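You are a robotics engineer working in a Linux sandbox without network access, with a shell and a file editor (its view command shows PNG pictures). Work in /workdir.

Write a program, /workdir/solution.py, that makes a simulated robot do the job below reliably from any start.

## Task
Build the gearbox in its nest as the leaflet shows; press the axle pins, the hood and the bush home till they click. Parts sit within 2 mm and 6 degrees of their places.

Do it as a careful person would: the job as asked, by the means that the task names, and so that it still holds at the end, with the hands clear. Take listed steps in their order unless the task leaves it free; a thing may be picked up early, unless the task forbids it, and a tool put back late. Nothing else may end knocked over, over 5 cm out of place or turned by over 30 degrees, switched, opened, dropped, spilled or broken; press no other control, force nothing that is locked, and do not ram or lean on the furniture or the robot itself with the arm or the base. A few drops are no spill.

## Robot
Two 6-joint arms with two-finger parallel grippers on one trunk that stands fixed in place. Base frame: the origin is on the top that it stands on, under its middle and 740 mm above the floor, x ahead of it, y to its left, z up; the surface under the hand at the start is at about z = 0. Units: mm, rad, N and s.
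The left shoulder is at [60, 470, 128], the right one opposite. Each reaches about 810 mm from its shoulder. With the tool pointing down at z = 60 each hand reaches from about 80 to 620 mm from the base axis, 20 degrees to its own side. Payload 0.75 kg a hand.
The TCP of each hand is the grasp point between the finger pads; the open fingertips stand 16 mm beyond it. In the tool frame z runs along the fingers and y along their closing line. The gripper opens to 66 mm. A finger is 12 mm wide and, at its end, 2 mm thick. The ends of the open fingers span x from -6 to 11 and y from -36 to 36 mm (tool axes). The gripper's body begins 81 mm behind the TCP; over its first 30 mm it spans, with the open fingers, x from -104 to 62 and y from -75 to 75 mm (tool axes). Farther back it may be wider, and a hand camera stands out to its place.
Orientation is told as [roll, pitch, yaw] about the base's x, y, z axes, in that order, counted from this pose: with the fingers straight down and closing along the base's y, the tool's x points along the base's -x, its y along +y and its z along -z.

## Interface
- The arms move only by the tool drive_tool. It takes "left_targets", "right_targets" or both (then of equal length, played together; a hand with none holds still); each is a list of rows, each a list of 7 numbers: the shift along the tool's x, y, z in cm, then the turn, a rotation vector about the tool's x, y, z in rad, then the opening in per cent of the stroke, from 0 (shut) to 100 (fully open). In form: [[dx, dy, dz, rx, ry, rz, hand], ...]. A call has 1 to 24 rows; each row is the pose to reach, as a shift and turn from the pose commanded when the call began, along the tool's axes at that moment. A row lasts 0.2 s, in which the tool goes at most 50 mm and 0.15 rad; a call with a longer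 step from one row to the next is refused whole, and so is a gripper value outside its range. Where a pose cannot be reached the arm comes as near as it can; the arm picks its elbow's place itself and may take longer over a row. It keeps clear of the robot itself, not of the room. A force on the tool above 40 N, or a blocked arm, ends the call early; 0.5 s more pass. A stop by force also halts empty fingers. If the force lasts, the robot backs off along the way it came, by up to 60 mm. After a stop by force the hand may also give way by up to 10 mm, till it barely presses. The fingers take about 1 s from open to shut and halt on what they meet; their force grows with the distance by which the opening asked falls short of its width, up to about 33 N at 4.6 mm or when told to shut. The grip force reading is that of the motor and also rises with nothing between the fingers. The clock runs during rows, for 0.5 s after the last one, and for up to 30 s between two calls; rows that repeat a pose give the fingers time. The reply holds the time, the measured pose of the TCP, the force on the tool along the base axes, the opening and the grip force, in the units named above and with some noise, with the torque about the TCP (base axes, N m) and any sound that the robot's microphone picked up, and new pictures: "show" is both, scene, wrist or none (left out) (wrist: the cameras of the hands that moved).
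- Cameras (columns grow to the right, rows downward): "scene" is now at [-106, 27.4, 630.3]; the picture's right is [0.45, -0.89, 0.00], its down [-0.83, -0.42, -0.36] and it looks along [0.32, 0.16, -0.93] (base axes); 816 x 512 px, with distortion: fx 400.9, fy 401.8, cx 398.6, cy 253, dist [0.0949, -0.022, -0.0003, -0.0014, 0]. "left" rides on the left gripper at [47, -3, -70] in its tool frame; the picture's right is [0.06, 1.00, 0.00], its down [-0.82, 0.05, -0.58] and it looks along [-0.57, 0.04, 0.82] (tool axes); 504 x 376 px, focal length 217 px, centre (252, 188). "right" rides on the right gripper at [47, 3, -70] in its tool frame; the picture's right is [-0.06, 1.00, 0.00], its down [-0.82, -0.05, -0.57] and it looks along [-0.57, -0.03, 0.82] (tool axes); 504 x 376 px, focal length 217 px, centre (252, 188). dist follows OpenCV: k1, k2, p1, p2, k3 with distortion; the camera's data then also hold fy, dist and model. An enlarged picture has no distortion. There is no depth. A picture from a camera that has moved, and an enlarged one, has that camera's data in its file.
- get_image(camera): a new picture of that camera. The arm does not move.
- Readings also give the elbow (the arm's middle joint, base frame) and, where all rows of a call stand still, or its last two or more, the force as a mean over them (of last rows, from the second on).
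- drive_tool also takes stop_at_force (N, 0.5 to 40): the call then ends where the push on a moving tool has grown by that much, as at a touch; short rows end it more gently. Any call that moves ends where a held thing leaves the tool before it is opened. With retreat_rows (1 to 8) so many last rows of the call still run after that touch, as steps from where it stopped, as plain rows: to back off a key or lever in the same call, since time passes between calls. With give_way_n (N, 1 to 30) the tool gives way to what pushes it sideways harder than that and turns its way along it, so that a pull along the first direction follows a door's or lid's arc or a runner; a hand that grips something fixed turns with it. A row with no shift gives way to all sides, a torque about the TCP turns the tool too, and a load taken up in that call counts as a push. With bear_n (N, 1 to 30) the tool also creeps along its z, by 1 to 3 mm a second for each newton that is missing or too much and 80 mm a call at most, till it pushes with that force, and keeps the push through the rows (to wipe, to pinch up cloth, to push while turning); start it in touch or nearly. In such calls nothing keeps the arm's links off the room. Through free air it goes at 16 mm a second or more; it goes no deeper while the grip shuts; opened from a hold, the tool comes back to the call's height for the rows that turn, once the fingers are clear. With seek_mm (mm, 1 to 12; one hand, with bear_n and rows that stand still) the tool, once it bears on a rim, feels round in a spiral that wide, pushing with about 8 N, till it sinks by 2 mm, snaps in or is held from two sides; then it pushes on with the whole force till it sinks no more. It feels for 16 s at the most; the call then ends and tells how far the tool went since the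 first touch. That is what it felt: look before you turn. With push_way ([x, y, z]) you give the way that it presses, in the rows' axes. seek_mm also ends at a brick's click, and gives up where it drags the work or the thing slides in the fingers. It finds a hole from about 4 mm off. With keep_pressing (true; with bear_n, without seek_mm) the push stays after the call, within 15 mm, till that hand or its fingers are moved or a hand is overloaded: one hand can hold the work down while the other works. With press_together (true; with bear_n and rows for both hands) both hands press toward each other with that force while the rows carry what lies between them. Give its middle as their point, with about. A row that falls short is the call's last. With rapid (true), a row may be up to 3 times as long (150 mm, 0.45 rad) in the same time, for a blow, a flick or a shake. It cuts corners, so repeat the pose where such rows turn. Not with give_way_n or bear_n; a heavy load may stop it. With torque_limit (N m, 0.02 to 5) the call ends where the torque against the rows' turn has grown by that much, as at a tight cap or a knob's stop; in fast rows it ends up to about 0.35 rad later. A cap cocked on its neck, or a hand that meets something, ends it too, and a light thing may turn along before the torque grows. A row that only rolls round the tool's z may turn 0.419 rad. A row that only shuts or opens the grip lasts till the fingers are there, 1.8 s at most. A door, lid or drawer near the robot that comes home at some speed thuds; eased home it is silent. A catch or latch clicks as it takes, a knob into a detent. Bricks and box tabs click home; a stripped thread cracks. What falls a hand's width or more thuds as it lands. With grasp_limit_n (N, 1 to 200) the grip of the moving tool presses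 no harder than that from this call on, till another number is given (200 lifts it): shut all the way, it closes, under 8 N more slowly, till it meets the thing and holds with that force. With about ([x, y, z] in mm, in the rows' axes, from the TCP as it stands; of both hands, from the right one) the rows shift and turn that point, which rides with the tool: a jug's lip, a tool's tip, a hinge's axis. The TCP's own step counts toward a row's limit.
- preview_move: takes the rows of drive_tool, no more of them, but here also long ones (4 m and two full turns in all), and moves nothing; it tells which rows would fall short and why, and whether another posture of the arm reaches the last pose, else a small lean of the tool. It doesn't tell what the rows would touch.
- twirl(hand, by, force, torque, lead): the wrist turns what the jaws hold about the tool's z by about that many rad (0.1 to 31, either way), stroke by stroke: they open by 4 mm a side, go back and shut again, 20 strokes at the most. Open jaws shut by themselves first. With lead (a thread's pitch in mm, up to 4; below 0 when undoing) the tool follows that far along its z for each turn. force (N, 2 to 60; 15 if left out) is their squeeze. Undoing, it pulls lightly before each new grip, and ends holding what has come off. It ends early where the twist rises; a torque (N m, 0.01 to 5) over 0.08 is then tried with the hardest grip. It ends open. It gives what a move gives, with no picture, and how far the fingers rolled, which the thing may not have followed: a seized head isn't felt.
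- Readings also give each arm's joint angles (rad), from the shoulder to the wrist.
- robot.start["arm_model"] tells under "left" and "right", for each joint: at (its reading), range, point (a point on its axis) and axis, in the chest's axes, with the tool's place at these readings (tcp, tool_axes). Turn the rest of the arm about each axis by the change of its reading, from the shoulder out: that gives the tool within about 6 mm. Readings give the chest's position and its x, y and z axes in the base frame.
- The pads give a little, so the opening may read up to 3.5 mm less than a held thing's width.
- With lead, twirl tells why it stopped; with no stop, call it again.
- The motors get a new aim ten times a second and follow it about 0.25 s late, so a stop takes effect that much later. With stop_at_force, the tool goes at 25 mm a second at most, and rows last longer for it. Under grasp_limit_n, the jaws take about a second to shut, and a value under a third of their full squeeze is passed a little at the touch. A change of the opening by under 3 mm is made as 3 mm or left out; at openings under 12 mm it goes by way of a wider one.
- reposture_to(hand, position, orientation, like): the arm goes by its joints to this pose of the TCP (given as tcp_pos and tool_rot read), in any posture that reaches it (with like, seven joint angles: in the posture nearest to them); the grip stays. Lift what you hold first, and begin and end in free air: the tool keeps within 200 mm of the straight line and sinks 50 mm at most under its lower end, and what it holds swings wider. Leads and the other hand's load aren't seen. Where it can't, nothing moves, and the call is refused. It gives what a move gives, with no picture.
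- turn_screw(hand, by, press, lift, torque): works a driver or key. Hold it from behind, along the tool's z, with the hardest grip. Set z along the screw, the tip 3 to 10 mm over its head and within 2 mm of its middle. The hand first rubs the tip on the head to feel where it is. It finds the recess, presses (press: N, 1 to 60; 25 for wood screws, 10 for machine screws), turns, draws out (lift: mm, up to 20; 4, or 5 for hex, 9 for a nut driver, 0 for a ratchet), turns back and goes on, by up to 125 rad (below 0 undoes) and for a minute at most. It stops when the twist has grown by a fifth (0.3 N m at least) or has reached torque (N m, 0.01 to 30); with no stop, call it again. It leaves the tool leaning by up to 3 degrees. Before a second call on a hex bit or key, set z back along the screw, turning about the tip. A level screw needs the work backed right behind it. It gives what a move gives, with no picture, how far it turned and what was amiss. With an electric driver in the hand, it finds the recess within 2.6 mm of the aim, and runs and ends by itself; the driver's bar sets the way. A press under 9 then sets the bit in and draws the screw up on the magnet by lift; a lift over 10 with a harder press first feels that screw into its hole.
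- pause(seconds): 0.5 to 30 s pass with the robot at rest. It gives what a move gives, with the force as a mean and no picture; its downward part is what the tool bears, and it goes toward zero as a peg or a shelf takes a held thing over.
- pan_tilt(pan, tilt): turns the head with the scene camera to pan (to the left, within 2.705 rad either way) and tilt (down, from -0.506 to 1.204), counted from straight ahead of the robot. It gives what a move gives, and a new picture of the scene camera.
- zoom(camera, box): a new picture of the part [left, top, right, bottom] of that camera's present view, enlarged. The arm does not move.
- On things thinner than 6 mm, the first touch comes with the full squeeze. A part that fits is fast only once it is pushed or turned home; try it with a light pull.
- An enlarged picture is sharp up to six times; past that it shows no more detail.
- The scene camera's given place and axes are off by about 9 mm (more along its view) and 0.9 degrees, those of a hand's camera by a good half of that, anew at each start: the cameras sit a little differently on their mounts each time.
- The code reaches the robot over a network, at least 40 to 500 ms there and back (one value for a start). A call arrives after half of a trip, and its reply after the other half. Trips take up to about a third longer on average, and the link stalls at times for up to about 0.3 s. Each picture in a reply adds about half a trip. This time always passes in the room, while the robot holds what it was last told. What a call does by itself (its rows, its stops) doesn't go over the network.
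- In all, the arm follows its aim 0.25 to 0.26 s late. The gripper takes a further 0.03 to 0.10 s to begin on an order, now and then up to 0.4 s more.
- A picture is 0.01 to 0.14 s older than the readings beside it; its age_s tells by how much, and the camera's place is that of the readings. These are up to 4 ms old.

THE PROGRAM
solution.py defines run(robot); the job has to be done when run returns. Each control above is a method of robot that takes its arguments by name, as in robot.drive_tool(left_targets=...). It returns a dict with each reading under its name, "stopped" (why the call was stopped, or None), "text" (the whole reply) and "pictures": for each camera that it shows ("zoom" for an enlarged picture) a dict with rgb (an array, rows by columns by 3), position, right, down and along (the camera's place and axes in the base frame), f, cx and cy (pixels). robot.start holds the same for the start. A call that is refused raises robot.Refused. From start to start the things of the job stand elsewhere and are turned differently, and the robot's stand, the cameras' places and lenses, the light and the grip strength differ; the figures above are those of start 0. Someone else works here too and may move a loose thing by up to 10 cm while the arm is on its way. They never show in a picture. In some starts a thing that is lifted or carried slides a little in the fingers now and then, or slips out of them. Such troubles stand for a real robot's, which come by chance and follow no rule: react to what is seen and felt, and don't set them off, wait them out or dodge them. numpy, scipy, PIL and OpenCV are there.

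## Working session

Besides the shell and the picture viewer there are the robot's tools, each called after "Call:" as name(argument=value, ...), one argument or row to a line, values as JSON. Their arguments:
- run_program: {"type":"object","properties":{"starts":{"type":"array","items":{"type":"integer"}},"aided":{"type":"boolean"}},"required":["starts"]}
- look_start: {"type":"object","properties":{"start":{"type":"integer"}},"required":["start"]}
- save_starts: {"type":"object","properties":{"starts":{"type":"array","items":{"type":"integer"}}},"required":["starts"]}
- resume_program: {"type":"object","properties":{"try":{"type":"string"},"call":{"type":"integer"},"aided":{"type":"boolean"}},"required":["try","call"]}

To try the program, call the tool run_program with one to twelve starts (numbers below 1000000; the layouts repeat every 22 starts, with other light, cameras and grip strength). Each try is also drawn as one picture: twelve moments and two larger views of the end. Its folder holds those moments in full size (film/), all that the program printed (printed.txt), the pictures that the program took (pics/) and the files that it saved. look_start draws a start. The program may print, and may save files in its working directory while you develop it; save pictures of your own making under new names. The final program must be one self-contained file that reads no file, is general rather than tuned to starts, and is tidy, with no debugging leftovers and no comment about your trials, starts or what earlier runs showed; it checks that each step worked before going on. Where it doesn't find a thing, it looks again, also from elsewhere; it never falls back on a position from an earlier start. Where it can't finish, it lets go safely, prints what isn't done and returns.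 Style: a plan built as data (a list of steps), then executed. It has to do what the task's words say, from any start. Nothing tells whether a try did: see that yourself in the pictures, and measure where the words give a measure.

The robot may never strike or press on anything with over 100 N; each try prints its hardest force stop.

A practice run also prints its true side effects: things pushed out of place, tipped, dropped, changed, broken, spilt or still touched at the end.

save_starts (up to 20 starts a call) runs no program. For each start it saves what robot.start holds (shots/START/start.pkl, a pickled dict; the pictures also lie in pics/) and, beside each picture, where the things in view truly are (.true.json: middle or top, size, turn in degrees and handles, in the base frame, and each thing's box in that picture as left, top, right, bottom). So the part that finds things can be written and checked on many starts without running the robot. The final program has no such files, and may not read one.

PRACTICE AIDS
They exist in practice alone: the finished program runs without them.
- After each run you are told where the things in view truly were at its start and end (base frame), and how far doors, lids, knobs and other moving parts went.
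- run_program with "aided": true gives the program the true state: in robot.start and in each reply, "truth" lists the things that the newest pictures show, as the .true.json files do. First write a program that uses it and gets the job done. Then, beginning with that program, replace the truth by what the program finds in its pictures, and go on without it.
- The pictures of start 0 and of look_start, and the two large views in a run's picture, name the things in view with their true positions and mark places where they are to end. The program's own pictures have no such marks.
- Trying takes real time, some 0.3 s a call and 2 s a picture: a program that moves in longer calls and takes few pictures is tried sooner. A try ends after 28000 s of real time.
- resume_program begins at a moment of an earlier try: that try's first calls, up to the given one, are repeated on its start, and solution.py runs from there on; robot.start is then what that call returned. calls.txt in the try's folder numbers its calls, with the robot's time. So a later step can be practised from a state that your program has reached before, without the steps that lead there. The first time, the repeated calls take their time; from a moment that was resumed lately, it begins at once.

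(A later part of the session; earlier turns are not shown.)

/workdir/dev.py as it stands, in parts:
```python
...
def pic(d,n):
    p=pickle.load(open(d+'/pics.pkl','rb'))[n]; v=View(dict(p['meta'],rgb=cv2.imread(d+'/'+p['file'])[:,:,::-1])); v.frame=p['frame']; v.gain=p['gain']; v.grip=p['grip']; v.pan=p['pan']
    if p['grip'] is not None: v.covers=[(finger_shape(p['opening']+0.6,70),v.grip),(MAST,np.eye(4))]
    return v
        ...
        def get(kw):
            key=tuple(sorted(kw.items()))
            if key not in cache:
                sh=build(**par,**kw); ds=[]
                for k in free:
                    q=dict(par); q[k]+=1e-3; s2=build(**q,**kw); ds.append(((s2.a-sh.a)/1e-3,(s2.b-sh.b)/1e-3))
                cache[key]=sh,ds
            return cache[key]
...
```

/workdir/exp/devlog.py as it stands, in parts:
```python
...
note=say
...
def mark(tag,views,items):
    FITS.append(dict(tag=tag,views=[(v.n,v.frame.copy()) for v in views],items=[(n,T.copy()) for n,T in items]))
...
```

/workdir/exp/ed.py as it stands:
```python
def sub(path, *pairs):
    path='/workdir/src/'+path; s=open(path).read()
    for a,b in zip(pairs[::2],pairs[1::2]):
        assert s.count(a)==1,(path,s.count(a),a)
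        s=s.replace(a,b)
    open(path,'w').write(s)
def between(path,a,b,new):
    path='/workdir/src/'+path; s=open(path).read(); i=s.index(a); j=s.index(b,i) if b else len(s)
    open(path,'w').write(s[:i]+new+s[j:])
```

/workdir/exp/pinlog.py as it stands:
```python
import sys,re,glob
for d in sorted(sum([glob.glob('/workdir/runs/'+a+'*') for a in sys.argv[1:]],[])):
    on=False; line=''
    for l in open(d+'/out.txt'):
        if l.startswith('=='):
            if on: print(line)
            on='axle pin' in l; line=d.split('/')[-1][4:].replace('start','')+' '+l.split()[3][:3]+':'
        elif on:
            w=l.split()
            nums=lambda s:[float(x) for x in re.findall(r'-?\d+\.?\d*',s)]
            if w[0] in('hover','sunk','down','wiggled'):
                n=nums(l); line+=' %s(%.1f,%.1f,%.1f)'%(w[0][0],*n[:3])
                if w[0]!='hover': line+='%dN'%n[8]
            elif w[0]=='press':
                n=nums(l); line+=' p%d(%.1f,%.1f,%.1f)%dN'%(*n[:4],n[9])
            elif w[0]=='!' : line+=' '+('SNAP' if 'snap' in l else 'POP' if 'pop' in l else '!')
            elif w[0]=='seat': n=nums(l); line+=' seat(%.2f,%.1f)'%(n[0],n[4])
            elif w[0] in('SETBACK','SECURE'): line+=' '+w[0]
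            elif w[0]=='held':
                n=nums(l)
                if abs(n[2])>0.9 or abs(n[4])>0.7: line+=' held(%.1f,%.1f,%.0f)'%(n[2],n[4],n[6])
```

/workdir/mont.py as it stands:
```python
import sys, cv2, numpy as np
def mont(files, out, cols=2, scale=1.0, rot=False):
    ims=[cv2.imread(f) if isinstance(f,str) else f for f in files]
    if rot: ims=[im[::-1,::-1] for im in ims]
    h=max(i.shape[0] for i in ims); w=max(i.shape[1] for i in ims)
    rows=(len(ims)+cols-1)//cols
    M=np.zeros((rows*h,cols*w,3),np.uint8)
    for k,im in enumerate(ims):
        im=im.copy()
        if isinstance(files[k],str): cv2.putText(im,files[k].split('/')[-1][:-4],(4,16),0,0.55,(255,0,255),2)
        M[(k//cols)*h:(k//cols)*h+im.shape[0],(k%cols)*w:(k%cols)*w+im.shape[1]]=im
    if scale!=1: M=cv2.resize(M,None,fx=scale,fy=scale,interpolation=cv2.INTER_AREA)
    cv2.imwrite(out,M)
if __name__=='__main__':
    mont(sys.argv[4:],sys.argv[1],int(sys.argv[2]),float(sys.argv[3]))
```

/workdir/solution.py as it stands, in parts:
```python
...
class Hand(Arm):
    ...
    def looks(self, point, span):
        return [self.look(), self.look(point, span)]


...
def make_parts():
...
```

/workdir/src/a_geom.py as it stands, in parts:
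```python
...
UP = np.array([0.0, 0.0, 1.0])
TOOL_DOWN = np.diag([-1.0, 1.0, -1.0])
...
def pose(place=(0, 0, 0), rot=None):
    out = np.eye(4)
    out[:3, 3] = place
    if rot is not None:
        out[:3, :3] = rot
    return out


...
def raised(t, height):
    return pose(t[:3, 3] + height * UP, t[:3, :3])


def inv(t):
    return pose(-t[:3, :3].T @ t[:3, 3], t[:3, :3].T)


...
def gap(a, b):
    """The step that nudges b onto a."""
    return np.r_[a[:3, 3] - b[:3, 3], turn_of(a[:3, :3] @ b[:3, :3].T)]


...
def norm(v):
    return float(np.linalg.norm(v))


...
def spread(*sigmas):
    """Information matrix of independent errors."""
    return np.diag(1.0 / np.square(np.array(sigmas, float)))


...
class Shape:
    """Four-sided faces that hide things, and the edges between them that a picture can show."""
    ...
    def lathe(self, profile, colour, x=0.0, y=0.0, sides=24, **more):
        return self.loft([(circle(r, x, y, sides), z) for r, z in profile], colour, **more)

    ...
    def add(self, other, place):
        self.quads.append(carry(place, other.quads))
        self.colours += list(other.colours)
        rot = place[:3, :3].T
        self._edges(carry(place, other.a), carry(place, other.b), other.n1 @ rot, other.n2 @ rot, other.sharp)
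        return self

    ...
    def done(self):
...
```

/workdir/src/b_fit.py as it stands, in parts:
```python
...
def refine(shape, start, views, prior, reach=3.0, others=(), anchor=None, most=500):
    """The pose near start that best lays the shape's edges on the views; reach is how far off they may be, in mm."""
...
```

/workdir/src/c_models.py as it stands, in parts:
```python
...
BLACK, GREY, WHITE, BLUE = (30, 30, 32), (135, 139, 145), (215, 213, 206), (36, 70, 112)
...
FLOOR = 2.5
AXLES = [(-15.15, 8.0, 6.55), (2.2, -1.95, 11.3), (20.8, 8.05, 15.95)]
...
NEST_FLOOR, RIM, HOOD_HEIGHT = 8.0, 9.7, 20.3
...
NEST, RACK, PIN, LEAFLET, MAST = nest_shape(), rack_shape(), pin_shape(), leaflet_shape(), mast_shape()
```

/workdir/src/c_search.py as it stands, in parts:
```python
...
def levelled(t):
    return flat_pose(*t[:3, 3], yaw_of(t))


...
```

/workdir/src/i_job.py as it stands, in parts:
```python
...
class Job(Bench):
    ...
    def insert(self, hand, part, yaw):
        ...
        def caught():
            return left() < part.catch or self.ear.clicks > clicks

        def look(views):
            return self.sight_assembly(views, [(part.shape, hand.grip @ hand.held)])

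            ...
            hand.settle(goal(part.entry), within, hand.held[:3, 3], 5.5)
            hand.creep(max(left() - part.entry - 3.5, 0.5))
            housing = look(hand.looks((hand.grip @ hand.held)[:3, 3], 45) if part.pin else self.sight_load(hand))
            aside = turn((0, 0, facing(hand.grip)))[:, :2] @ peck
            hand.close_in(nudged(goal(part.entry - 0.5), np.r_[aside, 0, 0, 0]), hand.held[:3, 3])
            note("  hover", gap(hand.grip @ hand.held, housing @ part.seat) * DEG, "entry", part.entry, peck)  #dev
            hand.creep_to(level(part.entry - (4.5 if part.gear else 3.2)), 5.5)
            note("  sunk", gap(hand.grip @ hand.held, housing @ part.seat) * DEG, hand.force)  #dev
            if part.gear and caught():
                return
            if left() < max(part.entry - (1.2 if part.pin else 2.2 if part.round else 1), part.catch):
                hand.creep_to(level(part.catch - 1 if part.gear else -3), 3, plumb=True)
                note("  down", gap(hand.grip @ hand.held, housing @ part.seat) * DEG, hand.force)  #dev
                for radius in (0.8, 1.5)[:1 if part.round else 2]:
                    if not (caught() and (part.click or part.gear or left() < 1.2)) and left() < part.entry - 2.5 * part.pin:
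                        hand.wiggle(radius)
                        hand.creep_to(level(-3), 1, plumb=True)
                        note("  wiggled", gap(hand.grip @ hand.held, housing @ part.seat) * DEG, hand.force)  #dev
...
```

View /workdir/v/b.png

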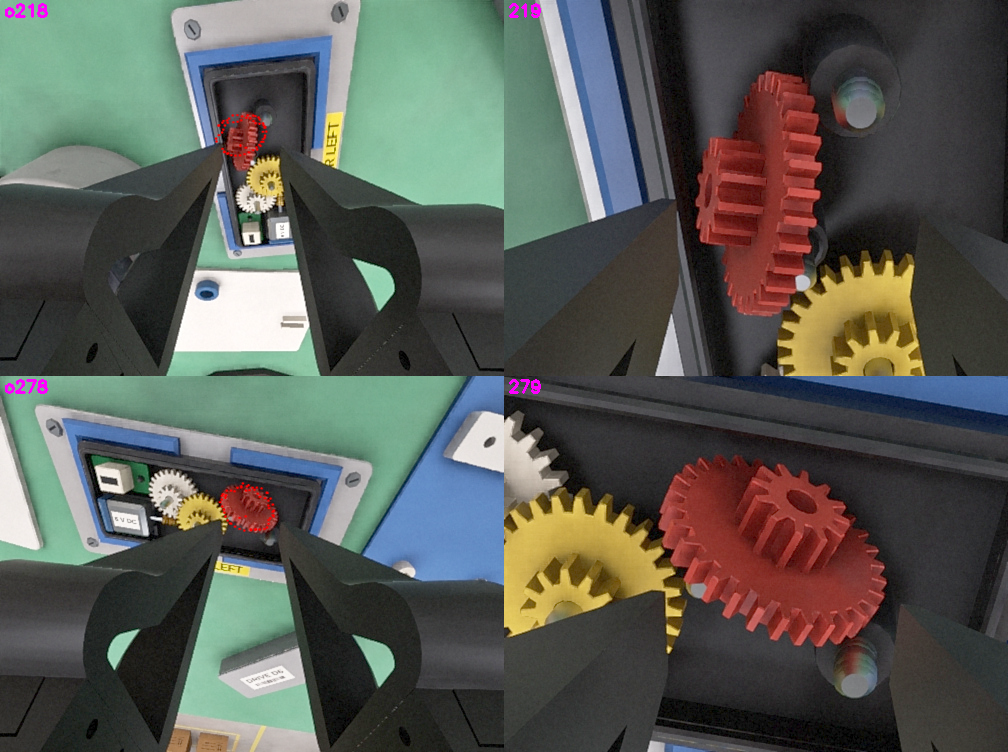

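View /workdir/v/a.png

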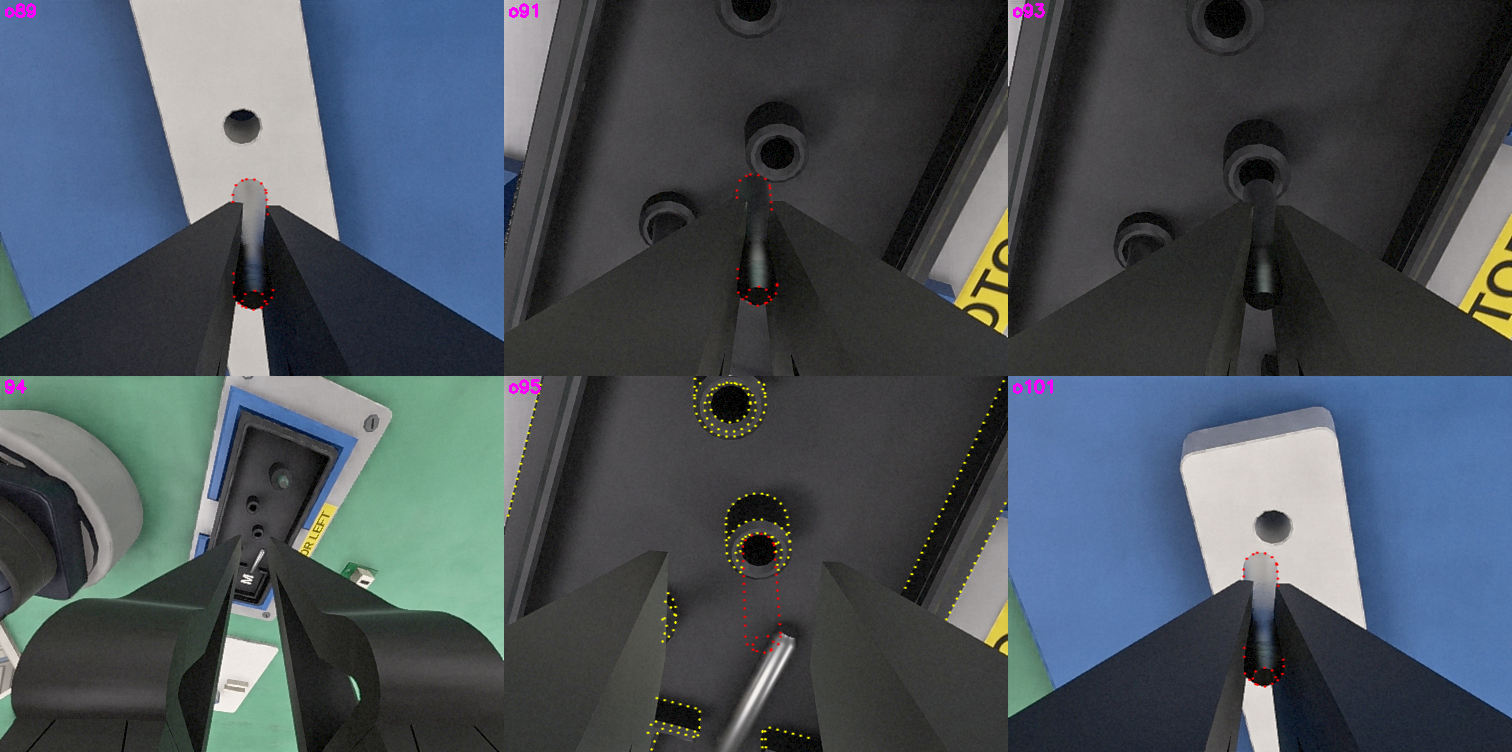

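```bash
cd /workdir && cat exp/dev.py 2>/dev/null | head -60 || true; ls; sed -n 1,281p src/a_geom.py | grep -n "def \|class "
```

```text
__pycache__
build
dev.py
exp
mont.py
pics
r
runs
shots
solution.py
src
start0
v
17:def turn(vector):
21:def turn_of(matrix):
25:def pose(place=(0, 0, 0), rot=None):
33:def flat_pose(x, y, z, yaw=0.0):
37:def raised(t, height):
41:def inv(t):
45:def carry(t, points):
49:def nudged(t, step):
54:def gap(a, b):
59:def yaw_of(t):
63:def tilt_of(t):
67:def wrap(angle):
71:def norm(v):
75:def unit(v):
79:def spread(*sigmas):
87:def circle(r, x=0.0, y=0.0, sides=24, phase=0.0):
92:def oblong(length, width, r=0.0, x=0.0, y=0.0, steps=4):
103:class Shape:
106:    def __init__(self):
110:    def loft(self, levels, colour, place=None, ends=(True, True), mute=(), soft=(), edges=True, crease=0.6):
138:    def lathe(self, profile, colour, x=0.0, y=0.0, sides=24, **more):
141:    def block(self, xs, ys, zs, colour, **more):
145:    def decal(self, outline, z, colour):
148:    def add(self, other, place):
155:    def _edges(self, a, b, n1, n2, sharp):
158:    def done(self):
170:    def cloud(self):
182:    def hits(self, eye, points):
206:    def hides(self, eye, points, slack=0.25):
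214:class View:
217:    def __init__(self, picture):
228:    def around(self, point, span):
240:    def project(self, points):
246:    def rays(self, pixels):
251:    def on_level(self, pixels, z):
255:    def inside(self, pixels, margin=2):
259:    def sample(self, pixels, blur=0):
267:    def lookup(self, image, points, beyond=0.0):
273:    def clear(self, points, others=()):
```

```bash
cd /workdir && sed -n 95,281p src/a_geom.py
```

```text
        return np.array([(x + i * length / 2, y + j * width / 2) for i, j in corners])
    out = []
    for k, (i, j) in enumerate(corners):
        for a in (k + np.linspace(0, 1, steps + 1)) * math.pi / 2:
            out.append((x + i * (length / 2 - r) + r * math.cos(a), y + j * (width / 2 - r) + r * math.sin(a)))
    return np.array(out)


class Shape:
    """Four-sided faces that hide things, and the edges between them that a picture can show."""

    def __init__(self):
        self.quads, self.colours, self.rows = [], [], []
        self.swatches = self._cloud = None

    def loft(self, levels, colour, place=None, ends=(True, True), mute=(), soft=(), edges=True, crease=0.6):
        """A skin over outlines [(outline, z), ...] that run up the outside, over the top and down any inside.

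        Levels in mute give no edge, and those in soft only where they form the silhouette.
        """
        rings = [np.c_[o, np.full(len(o), z)] if z is not None else np.asarray(o, float) for o, z in levels]
        first = int(ends[0])
        if ends[0]:
            rings.insert(0, np.tile(rings[0].mean(0), (len(rings[0]), 1)))
        if ends[1]:
            rings.append(np.tile(rings[-1].mean(0), (len(rings[0]), 1)))
        rings = np.array(rings if place is None else [carry(place, r) for r in rings])
        ahead = np.roll(rings, -1, 1)
        quads = np.stack([rings[:-1], ahead[:-1], ahead[1:], rings[1:]], 2)
        normals = unit(np.cross(quads[:, :, 2] - quads[:, :, 0], quads[:, :, 3] - quads[:, :, 1]))
        self.quads.append(quads.reshape(-1, 4, 3))
        self.colours += [colour] * (quads.shape[0] * quads.shape[1])
        if not edges:
            return self
        for k in range(first, first + len(levels)):
            if k - first not in mute:
                below, above = normals[max(k - 1, 0)], normals[min(k, len(normals) - 1)]
                self._edges(rings[k], ahead[k], below, above, np.full(len(below), k - first not in soft))
        for k in range(first, first + len(levels) - 1):
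            before = np.roll(normals[k], 1, 0)
            self._edges(rings[k], rings[k + 1], before, normals[k], (before * normals[k]).sum(1) < crease)
        return self

    def lathe(self, profile, colour, x=0.0, y=0.0, sides=24, **more):
        return self.loft([(circle(r, x, y, sides), z) for r, z in profile], colour, **more)

    def block(self, xs, ys, zs, colour, **more):
        outline = oblong(xs[1] - xs[0], ys[1] - ys[0], 0, sum(xs) / 2, sum(ys) / 2)
        return self.loft([(outline, zs[0]), (outline, zs[1])], colour, **more)

    def decal(self, outline, z, colour):
        return self.loft([(outline, z + 0.02)], colour, ends=(False, True))

    def add(self, other, place):
        self.quads.append(carry(place, other.quads))
        self.colours += list(other.colours)
        rot = place[:3, :3].T
        self._edges(carry(place, other.a), carry(place, other.b), other.n1 @ rot, other.n2 @ rot, other.sharp)
        return self

    def _edges(self, a, b, n1, n2, sharp):
        self.rows.append(np.c_[a, b, n1, n2, sharp])

    def done(self):
        self.quads = np.concatenate(self.quads)
        self.colours = np.array(self.colours, float)
        rows = np.concatenate(self.rows) if self.rows else np.zeros((0, 13))
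        self.a, self.b, self.n1, self.n2, self.sharp = rows[:, :3], rows[:, 3:6], rows[:, 6:9], rows[:, 9:12], rows[:, 12] > 0
        self.normals = unit(np.cross(self.quads[:, 2] - self.quads[:, 0], self.quads[:, 3] - self.quads[:, 1]))
        corners = self.quads.reshape(-1, 3)
        self.low, self.high = corners.min(0), corners.max(0)
        self.middle = (self.low + self.high) / 2
        self.radius = float(np.linalg.norm(corners - self.middle, axis=1).max())
        return self

    def cloud(self):
        """Points about 2 mm apart on all faces but the undersides."""
        if self._cloud is None:
            patches = []
            for a, b, c, d in self.quads[self.normals[:, 2] > -0.5]:
                u = np.linspace(0, 1, int(max(norm(b - a), norm(c - d)) / 2) + 2)[:, None, None]
                v = np.linspace(0, 1, int(max(norm(d - a), norm(c - b)) / 2) + 2)[None, :, None]
                patches.append(((a + u * (b - a)) * (1 - v) + (d + u * (c - d)) * v).reshape(-1, 3))
            points = np.concatenate(patches)
            self._cloud = points[np.unique(np.round(points), axis=0, return_index=True)[1]]
        return self._cloud

    def hits(self, eye, points):
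        """For rays from eye to points: the share of the way at which the first face is met, and that face."""
        height = ((self.quads[:, 0] - eye) * self.normals).sum(1)
        front = np.flatnonzero(height < -1e-6)
        share, face = np.full(len(points), np.inf), np.full(len(points), -1)
        rays = points - eye
        to_middle = self.middle - eye
        along = unit(rays) @ to_middle
        near = np.flatnonzero(to_middle @ to_middle - along ** 2 < self.radius ** 2)
        if len(front) == 0 or len(near) == 0:
            return share, face
        q = self.quads[front] - eye
        walls = np.cross(np.roll(q, -1, 1), q).astype(np.float32)
        rays32 = rays[near].astype(np.float32)
        inside = rays32 @ walls[:, 0].T >= 0
        for k in (1, 2, 3):
            inside &= rays32 @ walls[:, k].T >= 0
        i, j = np.nonzero(inside)
        t = height[front[j]] / np.minimum((rays[near[i]] * self.normals[front[j]]).sum(1), -1e-9)
        order = np.argsort(-t)
        share[near[i[order]]] = t[order]
        face[near[i[order]]] = front[j[order]]
        return share, face

    def hides(self, eye, points, slack=0.25):
        share = self.hits(eye, points)[0]
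        return share < 1 - slack / np.linalg.norm(points - eye, axis=1)


# ---------------------------------------------------------------- pictures


class View:
    """A pinhole picture; frame is the camera's pose (x right, y down, z along)."""

    def __init__(self, picture):
        self.rgb = np.ascontiguousarray(picture["rgb"])
        self.f, self.cx, self.cy = float(picture["f"]), float(picture["cx"]), float(picture["cy"])
        self.height, self.width = self.rgb.shape[:2]
        axes = np.array([picture["right"], picture["down"], picture["along"]], float).T
        self.read = pose(picture["position"], Rotation.from_matrix(axes).as_matrix())
        self.frame = self.read
        self.gain = np.ones(3)
        self.covers = []
        self.memo = {}

    def around(self, point, span):
        """The part of the picture that shows span mm round a point."""
        pixel, depth = self.project(point)
        half = span / 2 * self.f / depth
        size = np.array([self.width, self.height])
        low = np.clip(pixel - half, 0, size - 16).astype(int)
        high = np.clip(pixel + half, low + 16, size).astype(int)
        part = copy.copy(self)
        part.rgb, part.memo = np.ascontiguousarray(self.rgb[low[1]:high[1], low[0]:high[0]]), {}
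        (part.cx, part.cy), (part.width, part.height) = (self.cx, self.cy) - low, high - low
        return part

    def project(self, points):
        """Pixels (array indices) and depths of points."""
        c = carry(inv(self.frame), points)
        z = np.maximum(c[..., 2], 1e-3)
        return np.stack([self.cx - 0.5 + self.f * c[..., 0] / z, self.cy - 0.5 + self.f * c[..., 1] / z], -1), c[..., 2]

    def rays(self, pixels):
        pixels = np.asarray(pixels, float)
        x, y = (pixels[..., 0] + 0.5 - self.cx) / self.f, (pixels[..., 1] + 0.5 - self.cy) / self.f
        return np.stack([x, y, np.ones_like(x)], -1) @ self.frame[:3, :3].T

    def on_level(self, pixels, z):
        rays = self.rays(pixels)
        return self.frame[:3, 3] + rays * ((z - self.frame[2, 3]) / rays[..., 2:])

    def inside(self, pixels, margin=2):
        u, v = pixels[..., 0], pixels[..., 1]
        return (u > margin) & (v > margin) & (u < self.width - 1 - margin) & (v < self.height - 1 - margin)

    def sample(self, pixels, blur=0):
        if blur not in self.memo:
            image = self.rgb.astype(np.float32)
            self.memo[blur] = cv2.GaussianBlur(image, (0, 0), blur) if blur else image
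        grid = np.asarray(pixels, np.float32).reshape(len(pixels), -1, 2)
        out = cv2.remap(self.memo[blur], grid, None, cv2.INTER_LINEAR, borderMode=cv2.BORDER_REPLICATE)
        return out.reshape(pixels.shape[:-1] + (3,))

    def lookup(self, image, points, beyond=0.0):
        """The values that a map of this picture's size has where the points show."""
        pixels = self.project(points)[0] + 0.5
        u, v = np.clip(pixels[..., 0], 0, self.width - 1).astype(int), np.clip(pixels[..., 1], 0, self.height - 1).astype(int)
        return np.where(self.inside(pixels, 0), image[v, u], beyond)

    def clear(self, points, others=()):
        """Which points lie in the picture with nothing known in front of them."""
        pixels, depth = self.project(points)
        ok = (depth > 5) & self.inside(pixels)
        for shape, where in list(self.covers) + list(others):
            if ok.any():
                back = inv(where)
                ok[ok] = ~shape.hides(carry(back, self.frame[:3, 3]), carry(back, points[ok]))
        return ok
```

```bash
cd /workdir && cat dev.py | head -50 && cat > exp/boss.py <<'EOF'
from dev import *
import re
parts=make_parts(); H=parts['housing'].shape
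for d in sorted(sum([glob.glob('runs/'+a+'*') for a in sys.argv[1:]],[])):
    F=pickle.load(open(d+'/fits.pkl','rb')); P=pickle.load(open(d+'/pics.pkl','rb'))
    seat=[f for f in F if f['tag']=='seat' and f['items'][0][0]=='housing']
    if not seat: continue
    home=seat[-1]['items'][0][1]
    held=[f for f in F if f['tag']=='held' and f['items'][0][0].startswith('pin')]
    last=None; out=[]
    for f in held:
        name,T=f['items'][0]; n=f['views'][-1][0]; k=int(name[-1])-1
        if norm(gap(T,home@parts[name].seat)[:2])>15 or name==last: continue
        last=name
        hold=inv(P[n]['grip'])@T
        vs=[pic(d,n+1),pic(d,n+2)]; pin=P[n+2]['grip']@hold
        asm=Shape().add(H,np.eye(4))
        for j in range(k): asm.add(PIN,parts['pin %d'%(j+1)].seat)
        asm=asm.done(); o=[(PIN,pin)]
        fit=refine(Shape().add(NEST,pose(-NEST_FLOOR*UP)).add(asm,np.eye(4)).done(),levelled(home),vs,spread(1,1,.4,.004,.004,.01),2.5,o)
        fit=refine(asm,fit.pose,vs,spread(.4,.4,.15,.002,.002,.006),1,o+[(NEST,raised(fit.pose,-NEST_FLOOR))])
        x,y,z=AXLES[k]
        boss=Shape().lathe([(4.03,FLOOR-z),(4.03,-1.35),(2.87,0),(2.3,-1.35),(2.3,FLOOR-z)],BLACK,ends=(False,True),mute=(4,)).done()
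        B=fit.pose@pose((x,y,z))
        b=refine(boss,B,vs[1:],spread(1,1,.05,.001,.001,.001),1.2,o)
        out.append('%d: %.2f %s'%(k+1,b.score,np.round(gap(b.pose,B)[:2],2)))
    print(d[5:],' | '.join(out))
EOF
./r exp/boss.py 027 028
```

```text
import sys, glob, pickle, json, os, time
sys.path.insert(0,'/workdir/exp')
note=mark=note_view=lambda *a:None
DEG=__import__("numpy").array([1,1,1,57.3,57.3,57.3])
for _f in sorted(glob.glob('/workdir/src/*.py')):
    exec(compile(open(_f).read(),_f,'exec'))
from mont import mont
from plot import plot
np.set_printoptions(suppress=True,precision=2,linewidth=170)
def load_pics(d):
    P=pickle.load(open(d+'/pics.pkl','rb'))
    for p in P:
        if os.path.exists(d+'/'+p['file']): p['view']=View(dict(p['meta'],rgb=cv2.imread(d+'/'+p['file'])[:,:,::-1]))
    return P
def pic(d,n):
    p=pickle.load(open(d+'/pics.pkl','rb'))[n]; v=View(dict(p['meta'],rgb=cv2.imread(d+'/'+p['file'])[:,:,::-1])); v.frame=p['frame']; v.gain=p['gain']; v.grip=p['grip']; v.pan=p['pan']
    if p['grip'] is not None: v.covers=[(finger_shape(p['opening']+0.6,70),v.grip),(MAST,np.eye(4))]
    return v
def load_pic(f):
    m=json.load(open(f[:-4]+'.json')); return View(dict(m,rgb=cv2.imread(f)[:,:,::-1]))
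def overlay(view,items,scale=1,gamma=1,crop=None,col=((0,0,255),(0,255,255),(255,0,255),(255,255,0)),pitch=3):
    im=view.rgb[:,:,::-1]
    if gamma!=1: im=(255*(im/255.)**gamma).astype(np.uint8)
    im=cv2.resize(im,None,fx=scale,fy=scale,interpolation=cv2.INTER_CUBIC)
    for k,(sh,T) in enumerate(items):
        e,s=edge_points(sh,T,view,pitch/scale*2,[i for j,i in enumerate(items) if j!=k],most=3000)
        if len(e)==0: continue
        px=view.project(carry(T,sh.a[e]+s[:,None]*(sh.b[e]-sh.a[e])))[0]
        for p in (px+0.5)*scale-0.5: cv2.circle(im,(int(round(p[0]*16)),int(round(p[1]*16))),10,col[k%len(col)],-1,cv2.LINE_AA,4)
    if crop: im=im[int(crop[1]*scale):int(crop[3]*scale),int(crop[0]*scale):int(crop[2]*scale)]
    return im
def grid(view,crop,scale=4,gamma=1,step=20):
    im=view.rgb[crop[1]:crop[3],crop[0]:crop[2],::-1]
    if gamma!=1: im=(255*(im/255.)**gamma).astype(np.uint8)
    im=cv2.resize(im,None,fx=scale,fy=scale,interpolation=cv2.INTER_CUBIC)
    for u in range((crop[0]//step+1)*step,crop[2],step):
        x=int((u-crop[0]+.5)*scale); cv2.line(im,(x,0),(x,8),(0,0,255)); cv2.putText(im,str(u),(x-12,20),0,0.4,(0,0,255))
    for u in range((crop[1]//step+1)*step,crop[3],step):
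        x=int((u-crop[1]+.5)*scale); cv2.line(im,(0,x),(8,x),(0,0,255)); cv2.putText(im,str(u),(10,x+4),0,0.4,(0,0,255))
    return im
def bundle(build,par,free,obs,rounds=(3,2,1.2,0.8,0.8),verbose=True,others=lambda o:()):
    """obs: list of dict(views=[..], T=pose). Fits shape parameters and every pose."""
    par=dict(par)
    for sig in rounds:
        cache={}
        def get(kw):
            key=tuple(sorted(kw.items()))
            if key not in cache:
                sh=build(**par,**kw); ds=[]
                for k in free:
027_start101 1: 0.68 [ 0.03 -0.01] | 2: 0.71 [0.1  0.09]
027_start89 1: 0.63 [ 0.06 -0.07] | 2: 0.68 [0.08 0.03] | 3: 0.67 [ 0.05 -0.01]
027_start92 1: 0.64 [ 0.01 -0.03] | 2: 0.69 [0.   0.06] | 3: 0.68 [0.09 0.03]
027_start93 1: 0.70 [ 0.06 -0.03] | 2: 0.71 [0.07 0.02] | 3: 0.68 [0.01 0.09]
027_start94 1: 0.68 [-0.06  0.03] | 2: 0.68 [-0.02  0.06] | 3: 0.66 [0.01 0.07]
027_start96 1: 0.66 [-0.08 -0.01] | 2: 0.66 [0.04 0.1 ] | 3: 0.67 [0.06 0.05]
028_start100 1: 0.62 [-0.01 -0.04] | 2: 0.69 [-0.02  0.03] | 3: 0.71 [ 0.03 -0.01]
028_start102 1: 0.63 [0.1  0.02] | 2: 0.68 [0.05 0.05] | 3: 0.67 [-0.05 -0.04]
028_start103 1: 0.63 [-0.02 -0.01] | 2: 0.67 [0.04 0.07] | 3: 0.66 [ 0.04 -0.02]
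028_start104 1: 0.65 [-0.07 -0.01] | 2: 0.64 [-0.    0.05] | 3: 0.68 [ 0.02 -0.01]
028_start95 1: 0.63 [0.05 0.04] | 2: 0.68 [0.01 0.03] | 3: 0.75 [-0.02 -0.02]
028_start97 1: 0.63 [-0.04 -0.07] | 2: 0.69 [0.06 0.12] | 3: 0.69 [0.02 0.03]
028_start98 1: 0.71 [0.01 0.01] | 2: 0.70 [0.07 0.02]
028_start99 1: 0.62 [ 0.   -0.01] | 2: 0.65 [0.06 0.11] | 3: 0.59 [ 0.04 -0.02]
```

```bash
cd /workdir && for s in 103 97; do grep -v "settle\|creep\|plan\|search\|other" runs/028_start$s/out.txt | cut -c1-120 | sed -n '/== press the first/,/== press the second/p' | head -16; done; cat exp/pins.py
```

```text
== press the first axle pin home call 106 clock 193.9
  sight rack 0.65 pin 0.81 [197.15 224.19   4.17] [ 0.28 -1.29  0.84  0.12  0.81  0.09] pic 72
  again 0.85 [ 0.04  0.01 -0.05 -0.03  0.12 -0.03] pic 75
  shut 2.4 [-0.46 -0.43  0.02  0.21 -0.47 -0.03]
  held 0.75 65 [-0.47  0.06 -0.01  0.01  0.47 -0.  ] pic 77
  held 0.75 65 [ 0.01 -0.    0.    0.03  0.12  0.  ] pic 79
  asm 0.54 824 [-0.28  0.01  0.12 -0.02  0.74 -0.08]
  asm 0.52 739 [-0.3  -0.03 -0.07 -0.03  0.76 -0.21]
  hover [-0.13 -0.59  6.11 -0.62 -0.09  0.02] entry 4.05 (0, 0)
  sunk [-0.37  0.14  4.21 -0.22  0.01  0.03] [-1.1 10.   7.9]
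  held 0.76 65 [ 0.03 -0.02  0.    0.06  0.08  0.  ] pic 83
  asm 0.54 811 [-0.2  -0.11  0.14 -0.09  0.82 -0.05]
  asm 0.54 803 [-0.29 -0.16 -0.03 -0.1   0.81 -0.17]
  hover [-0.08  0.06  4.12 -0.35  0.09  0.05] entry 4.05 (0, 0)
  sunk [ 0.01 -0.3   3.92 -0.46  0.09  0.05] [ 0.8 -1.5 13.4]
  held 0.66 64 [ 0.24 -0.02  0.    0.05  0.72 -0.  ] pic 87
== press the first axle pin home call 126 clock 209.8
  sight rack 0.74 pin 0.92 [ 82.59 187.58   4.25] [-0.72 -0.48  1.75  1.08  1.54  0.14] pic 78
  again 0.92 [-0.27  0.05 -0.06  0.19 -0.06  0.08] pic 81
  shut 2.7 [ 0.61 -0.05 -0.42 -0.02 -0.06 -0.14]
  held 0.81 74 [ 1.33  0.11  0.1  -0.15  0.14  0.  ] pic 83
  held 0.83 73 [ 0.02 -0.01  0.    0.02  0.07 -0.  ] pic 85
  asm 0.55 829 [ 0.12 -0.64 -0.58  0.07 -0.61 -0.22]
  asm 0.52 845 [-0.1  -0.58 -0.61  0.14 -0.48 -0.15]
  hover [ 1.35 -0.95  4.56 -0.06  0.06  0.06] entry 4.05 (0, 0)
  sunk [ 1.17 -0.79  4.59  0.04  0.18 -0.  ] [-0.1  2.2 10.9]
  held 0.79 75 [ 0.01 -0.01  0.   -0.01  0.07 -0.  ] pic 89
  asm 0.53 855 [ 0.1  -0.48 -0.51  0.08 -0.48 -0.12]
  asm 0.54 852 [-0.26 -0.47 -0.47  0.07 -0.46 -0.2 ]
  hover [-0.37 -0.25  4.55  0.31 -0.1  -0.29] entry 4.05 (0, 0)
  sunk [-0.47 -0.35  4.55  0.31 -0.1  -0.29] [-0.7  5.7  9.6]
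  held 0.83 74 [ 0.02  0.    0.    0.03 -0.02 -0.  ] pic 93
from dev import *
ims=[]
for a in sys.argv[1:]:
    r,n=a.split(':'); n=int(n); d=sorted(glob.glob('runs/*'+r))[-1]; F=pickle.load(open(d+'/fits.pkl','rb')); v=pic(d,n); parts=make_parts()
    items=[(parts[k].shape,T) for f in F if n in [k for k,_ in f['views']] for k,T in f['items'] if k in parts]
    c=v.project(carry(items[0][1],items[0][0].middle))[0]; x=int(np.clip(c[0]-70,0,360)); y=int(np.clip(c[1]-110,0,156))
    for it in ([],items):
        im=overlay(v,it,1.7,0.55,(x,y,x+140,y+220),pitch=6); cv2.putText(im,a[-6:],(4,16),0,0.55,(255,0,255),2); ims.append(im)
mont(ims,'v/a.png',6)
```

```bash
cd /workdir && ./r exp/pins.py 028_start103:77 028_start103:79 028_start103:83 028_start97:83 028_start97:85 028_start97:89
```

```text
(no output)
```

View /workdir/v/a.png

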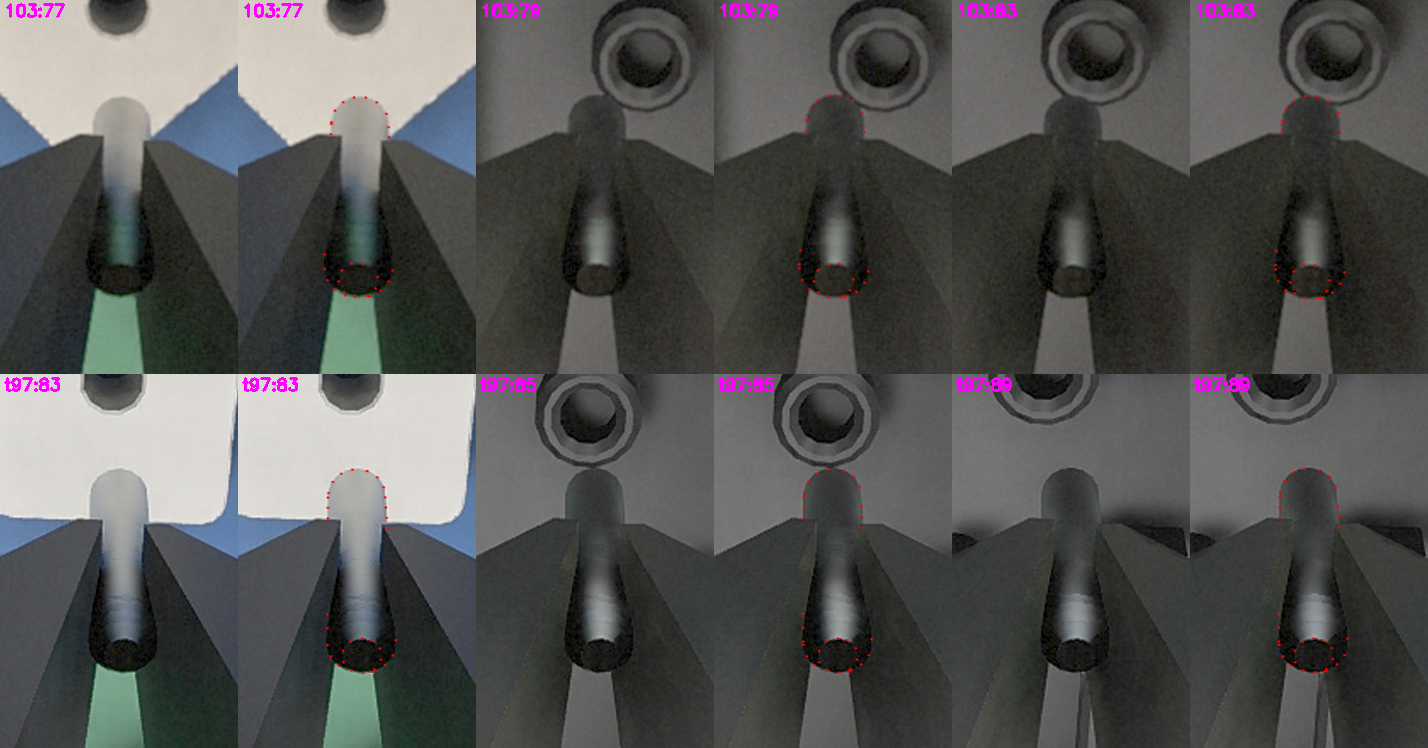

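```bash
cd /workdir && cat build && cat > /tmp/p.py <<'EOF'
from ed import *
sub('i_job.py','''            if part.gear and caught():
''','''            if part.pin: v = hand.looks((hand.grip @ hand.held)[:3, 3], 30); h = look(v); mark("touch", v, [(part.name, hand.grip @ hand.held), ("assembly", h)]); note("  touch", gap(hand.grip @ hand.held, h @ part.seat)[:3], "pic", v[-1].n)  #dev
            if part.gear and caught():
''')
EOF
./r /tmp/p.py && cat exp/devlog.py > /tmp/short.py && cat >> /tmp/short.py <<'EOF'
PLAN=PLAN[:7]+PLAN[-1:]
EOF
./build /tmp/short.py && python3 -c "import ast;ast.parse(open('solution.py').read())"
```

```text
#!/bin/bash
cd /workdir; cat src/*.py "$@" > solution.py; python3 -m py_compile solution.py
```

Call:
run_program(
  starts=[103,97,98],
  aided=true,
)

```text
start 103: the program ran to its end; ended at 509 s after 366 calls; force stops 0; side effects: none; picture: runs/029_start103/film.png
truly, at the start (base frame, mm): gear housing middle [10.0, -187.0, 19.0], turned 70.0 degrees; white gear middle [283.0, 233.0, 18.0], turned 73.0 degrees; yellow gear middle [301.0, 290.0, 18.0], turned 73.0 degrees; red gear middle [265.0, 176.0, 18.0], turned 73.0 degrees; output gear middle [74.0, 126.0, 10.0], turned -152.0 degrees; worm motor middle [316.0, -139.0, 8.0], turned -60.0 degrees; motor driver board middle [284.0, -301.0, 7.0], turned -53.0 degrees; gearbox hood middle [-35.0, 200.0, 10.0], turned -66.0 degrees; output bush middle [263.0, -214.0, 6.0], turned 123.0 degrees; gear parts board middle [240.0, 246.0, 9.0], turned 73.0 degrees; housing parts board middle [107.0, -195.0, 6.0], turned 87.0 degrees
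truly, at the end (base frame, mm): gear housing middle [130.0, 20.0, 23.0], turned 90.0 degrees; white gear middle [282.0, 232.0, 18.0], turned 73.0 degrees; yellow gear middle [300.0, 289.0, 18.0], turned 73.0 degrees; red gear middle [265.0, 174.0, 18.0], turned 73.0 degrees; output gear middle [74.0, 126.0, 10.0], turned -152.0 degrees; worm motor middle [316.0, -139.0, 8.0], turned -60.0 degrees; motor driver board middle [284.0, -301.0, 7.0], turned -53.0 degrees; gearbox hood middle [-35.0, 200.0, 10.0], turned -66.0 degrees; output bush middle [263.0, -214.0, 6.0], turned 123.0 degrees; gear parts board middle [239.0, 244.0, 9.0], turned 73.0 degrees; housing parts board middle [107.0, -195.0, 6.0], turned 87.0 degrees
Setback: the rack of pins is not where it was
Setback: the rack of pins is not where it was
Setback: the rack of pins is not where it was
The gearbox is built.

start 97: the program ran to its end; ended at 490 s after 364 calls; force stops 0; side effects: none; picture: runs/029_start97/film.png
truly, at the start (base frame, mm): gear housing middle [59.0, -207.0, 20.0], turned -24.0 degrees; white gear middle [169.0, 222.0, 18.0], turned 88.0 degrees; yellow gear middle [171.0, 282.0, 18.0], turned 88.0 degrees; red gear middle [167.0, 162.0, 18.0], turned 88.0 degrees; output gear middle [-21.0, 129.0, 10.0], turned -83.0 degrees; worm motor middle [89.0, -338.0, 8.0], turned 43.0 degrees; motor driver board middle [174.0, 83.0, 18.0], turned 2.0 degrees; gearbox hood middle [-46.0, 233.0, 10.0], turned 6.0 degrees; output bush middle [195.0, -198.0, 11.0], turned 46.0 degrees; housing parts board middle [142.0, -175.0, 6.0], turned 99.0 degrees; gear parts board middle [124.0, 224.0, 9.0], turned 88.0 degrees
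truly, at the end (base frame, mm): gear housing middle [130.0, 20.0, 23.0], turned 90.0 degrees; white gear middle [171.0, 222.0, 18.0], turned 88.0 degrees; yellow gear middle [172.0, 282.0, 18.0], turned 88.0 degrees; red gear middle [169.0, 162.0, 18.0], turned 88.0 degrees; output gear middle [-21.0, 129.0, 10.0], turned -83.0 degrees; worm motor middle [89.0, -338.0, 8.0], turned 43.0 degrees; motor driver board middle [230.0, 14.0, 7.0], turned 0.0 degrees; axle pin middle [122.0, 5.0, 23.0], turned 90.0 degrees; axle pin middle [122.0, 41.0, 23.0], turned 90.0 degrees; gearbox hood middle [-46.0, 233.0, 10.0], turned 6.0 degrees; output bush middle [195.0, -198.0, 11.0], turned 46.0 degrees; gear parts board middle [126.0, 223.0, 9.0], turned 88.0 degrees; housing parts board middle [142.0, -175.0, 6.0], turned 99.0 degrees
The gearbox is built.

start 98: the program ran to its end; ended at 353 s after 293 calls; force stops 0; side effects: none; picture: runs/029_start98/film.png
truly, at the start (base frame, mm): gear housing middle [321.0, -117.0, 15.0], turned -52.0 degrees; white gear middle [192.0, 281.0, 18.0], turned 116.0 degrees; yellow gear middle [166.0, 335.0, 18.0], turned 116.0 degrees; red gear middle [219.0, 228.0, 18.0], turned 116.0 degrees; output gear middle [130.0, 136.0, 13.0], turned -13.0 degrees; worm motor middle [148.0, -231.0, 13.0], turned 125.0 degrees; motor driver board middle [129.0, 50.0, 15.0], turned -57.0 degrees; gearbox hood middle [-109.0, 253.0, 10.0], turned 66.0 degrees; output bush middle [-22.0, -152.0, 6.0], turned -55.0 degrees; gear parts board middle [152.0, 262.0, 9.0], turned 116.0 degrees; housing parts board middle [113.0, -211.0, 6.0], turned 89.0 degrees
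truly, at the end (base frame, mm): gear housing middle [130.0, 20.0, 23.0], turned 90.0 degrees; white gear middle [192.0, 281.0, 18.0], turned 116.0 degrees; yellow gear middle [166.0, 335.0, 18.0], turned 116.0 degrees; red gear middle [219.0, 227.0, 18.0], turned 116.0 degrees; output gear middle [130.0, 136.0, 13.0], turned -13.0 degrees; worm motor middle [148.0, -231.0, 13.0], turned 125.0 degrees; motor driver board middle [234.0, 4.0, 7.0], turned 0.0 degrees; axle pin middle [122.0, 5.0, 23.0], turned 105.0 degrees; axle pin middle [121.0, 41.0, 23.0], turned 105.0 degrees; gearbox hood middle [-109.0, 253.0, 10.0], turned 66.0 degrees; output bush middle [-22.0, -152.0, 6.0], turned -55.0 degrees; gear parts board middle [152.0, 261.0, 9.0], turned 116.0 degrees; housing parts board middle [113.0, -211.0, 6.0], turned 89.0 degrees
The gearbox is built.
```

```bash
cd /workdir && python3 exp/pinlog.py 029 && grep -h "sunk\|touch" runs/029_start103/out.txt runs/029_start97/out.txt | cut -c1-100 | head -50
```

```text
103 fir: h(0.5,-0.5,3.9) s(0.4,-0.5,1.4)11N d(0.4,-0.6,1.4)11N SNAP p6(0.5,-0.7,-0.1)19N
103 sec: h(0.5,-1.0,10.8) s(1.4,-0.1,7.6)5N d(1.5,-0.1,4.9)12N SNAP p6(0.7,0.7,1.0)10N
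103 thi: SETBACK SETBACK SETBACK h(0.0,0.1,14.1) s(1.0,1.0,9.9)5N d(1.0,0.9,6.9)11N p6(0.6,0.7,5.0)11N p11(0.6,0.7,4.3)20N seat(0.74,5.2) p6(0.1,-0.5,5.1)13N SNAP p11(-0.0,0.5,1.3)19N
97 fir: held(1.1,0.1,0) h(-0.5,-1.1,5.5) s(-0.7,-1.7,4.5)7N h(0.3,-0.8,4.3) s(0.3,-0.9,4.0)7N h(-0.6,-0.0,5.8) s(-0.1,0.9,1.2)5N d(-0.3,0.0,1.3)8N SNAP p6(-0.6,-0.6,-0.3)15N
97 sec: held(1.5,0.1,1) h(-0.3,0.1,8.5) s(-0.1,0.2,5.9)7N d(-0.2,-0.8,3.6)13N p6(0.3,-2.1,3.5)14N p11(0.0,-1.6,1.9)19N seat(0.79,4.8) p6(0.1,0.1,3.0)8N SNAP p11(-0.2,1.0,0.1)22N
97 thi: held(1.6,0.1,1) h(0.0,0.7,15.4) s(-0.6,1.2,9.9)2N d(-0.5,1.2,4.1)10N SNAP p6(-0.8,0.1,-0.3)7N
98 fir: h(-0.1,-0.4,6.1) s(-0.1,-0.3,1.3)0N d(-0.1,-0.4,1.3)6N SNAP p6(0.2,-1.7,0.6)16N
98 sec: h(0.4,-0.2,9.4) s(0.5,-0.6,6.0)8N d(0.6,-0.5,3.7)10N SNAP p6(0.4,-1.2,0.0)12N
98 thi: h(0.1,-0.1,14.1) s(0.7,-0.5,10.2)3N d(0.7,-1.2,4.0)12N SNAP p6(0.1,-1.3,-0.5)6N
  sunk [-0.31 -0.87  2.78 -1.07  0.42  0.16] [-3.3 -8.1  2.1]
  sunk [ 0.42 -0.49  1.44  0.42 -0.02 -0.06] [ 0.7 -2.6 11.6]
  touch [-0.15  0.17  1.89] pic 81
  sunk [ 1.44 -0.12  7.6  -0.34  0.57 -0.06] [-1.2  3.5  5.7]
  touch [0.13 0.11 7.83] pic 93
  sunk [ 0.99  1.04  9.91  0.34 -0.04 -0.06] [-0.1  3.3  5.2]
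  touch [-0.46  1.05  9.03] pic 165
  sunk [ 0.41  0.32  3.09  0.08  0.05 -0.19] [0.  1.1 2.3]
  sunk [-0.69 -1.68  4.46 -0.17 -0.06  0.13] [-1.1  8.5  7.3]
  touch [-0.13 -2.68  4.63] pic 89
  sunk [ 0.33 -0.88  4.02  0.33 -0.3   0.03] [-0.3  8.9  7.2]
  touch [ 1.11 -2.18  4.68] pic 95
  sunk [-0.09  0.89  1.16  0.81  0.14  0.1 ] [0.2 1.  5.3]
  touch [-0.02  0.04  1.74] pic 101
  sunk [-0.12  0.16  5.86  0.71  0.09 -0.13] [-0.1  3.1  7.6]
  touch [ 0.41 -1.22  6.2 ] pic 113
  sunk [-0.62  1.21  9.87  0.79  0.29 -0.14] [-0.9  7.5  2.2]
  touch [-0.05 -0.11 10.02] pic 129
```

```bash
cd /workdir && cat exp/calls.py && cat > exp/lag1.py <<'EOF'
from dev import *
parts=make_parts(); H=parts['housing'].shape
full=Shape().add(NEST,pose(-NEST_FLOOR*UP)).add(H,np.eye(4)).done()
out=[]
for d in sorted(sum([glob.glob('runs/'+a+'*') for a in sys.argv[1:]],[])):
    F=pickle.load(open(d+'/fits.pkl','rb')); P=pickle.load(open(d+'/pics.pkl','rb'))
    seat=[f for f in F if f['tag']=='seat' and f['items'][0][0]=='housing']
    if not seat: continue
    home=levelled(seat[-1]['items'][0][1]); n0=seat[-1]['views'][-1][0]
    for n in range(n0+1,len(P)):
        p=P[n]
        if p.get('grip') is None or p['meta']['f']<400 or not 1.2<p['opening']<4: continue
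        k=np.argmin([norm(gap(p['grip'],home@parts['pin %d'%j].seat)[:2]) for j in (1,2,3)]); S=home@parts['pin %d'%(k+1)].seat
        if norm(gap(p['grip'],S)[:2])>12: continue
        vs=[pic(d,n-1),pic(d,n)]; o=[(PIN,p['grip']@pose((0,0,15.5),TOOL_DOWN))]
        fit=refine(full,home,vs,spread(2,2,1,.01,.01,.02),2.5,o)
        fit=refine(H,fit.pose,vs,spread(.4,.4,.15,.002,.002,.006),1,o+[(NEST,raised(fit.pose,-NEST_FLOOR))])
        out.append(dict(d=d,n=n,k=k,side=p['side'],log=p['log'],q=p['q'],grip=p['grip'],boss=fit.pose@pose(AXLES[k]),score=fit.score))
    print(d,len(out),flush=True)
pickle.dump(out,open('/tmp/lag.pkl','wb'))
EOF
./r exp/lag1.py 029 028 | tail -1
```

```text
from dev import *
d=sorted(glob.glob('runs/*'+sys.argv[1]))[-1]; side=sys.argv[2]; L=pickle.load(open(d+'/log.pkl','rb'))
for n in range(int(sys.argv[3]),int(sys.argv[4])+1):
    e=L[n-1]; r=e['r']
    if e['call']!='drive_tool': print(n,e['call'],r.get('heard') or ''); continue
    rows=list(e['args'].values())[0]; T=tool_of(r,side)@TCP_TO_TIP
    print(n,list(e['args'])[0][0],len(rows),'tip',T[:3,3].round(1),'rot',np.degrees(r[side+'_tool_rot']).round(1),'F',r[side+'_wrist_force'],'open',r[side+'_opening'],round(rows[-1][6]*.66,1),r[side+'_finger_force'],r.get('heard') or '',r.get('stopped') or '')
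runs/029_start98 113
```

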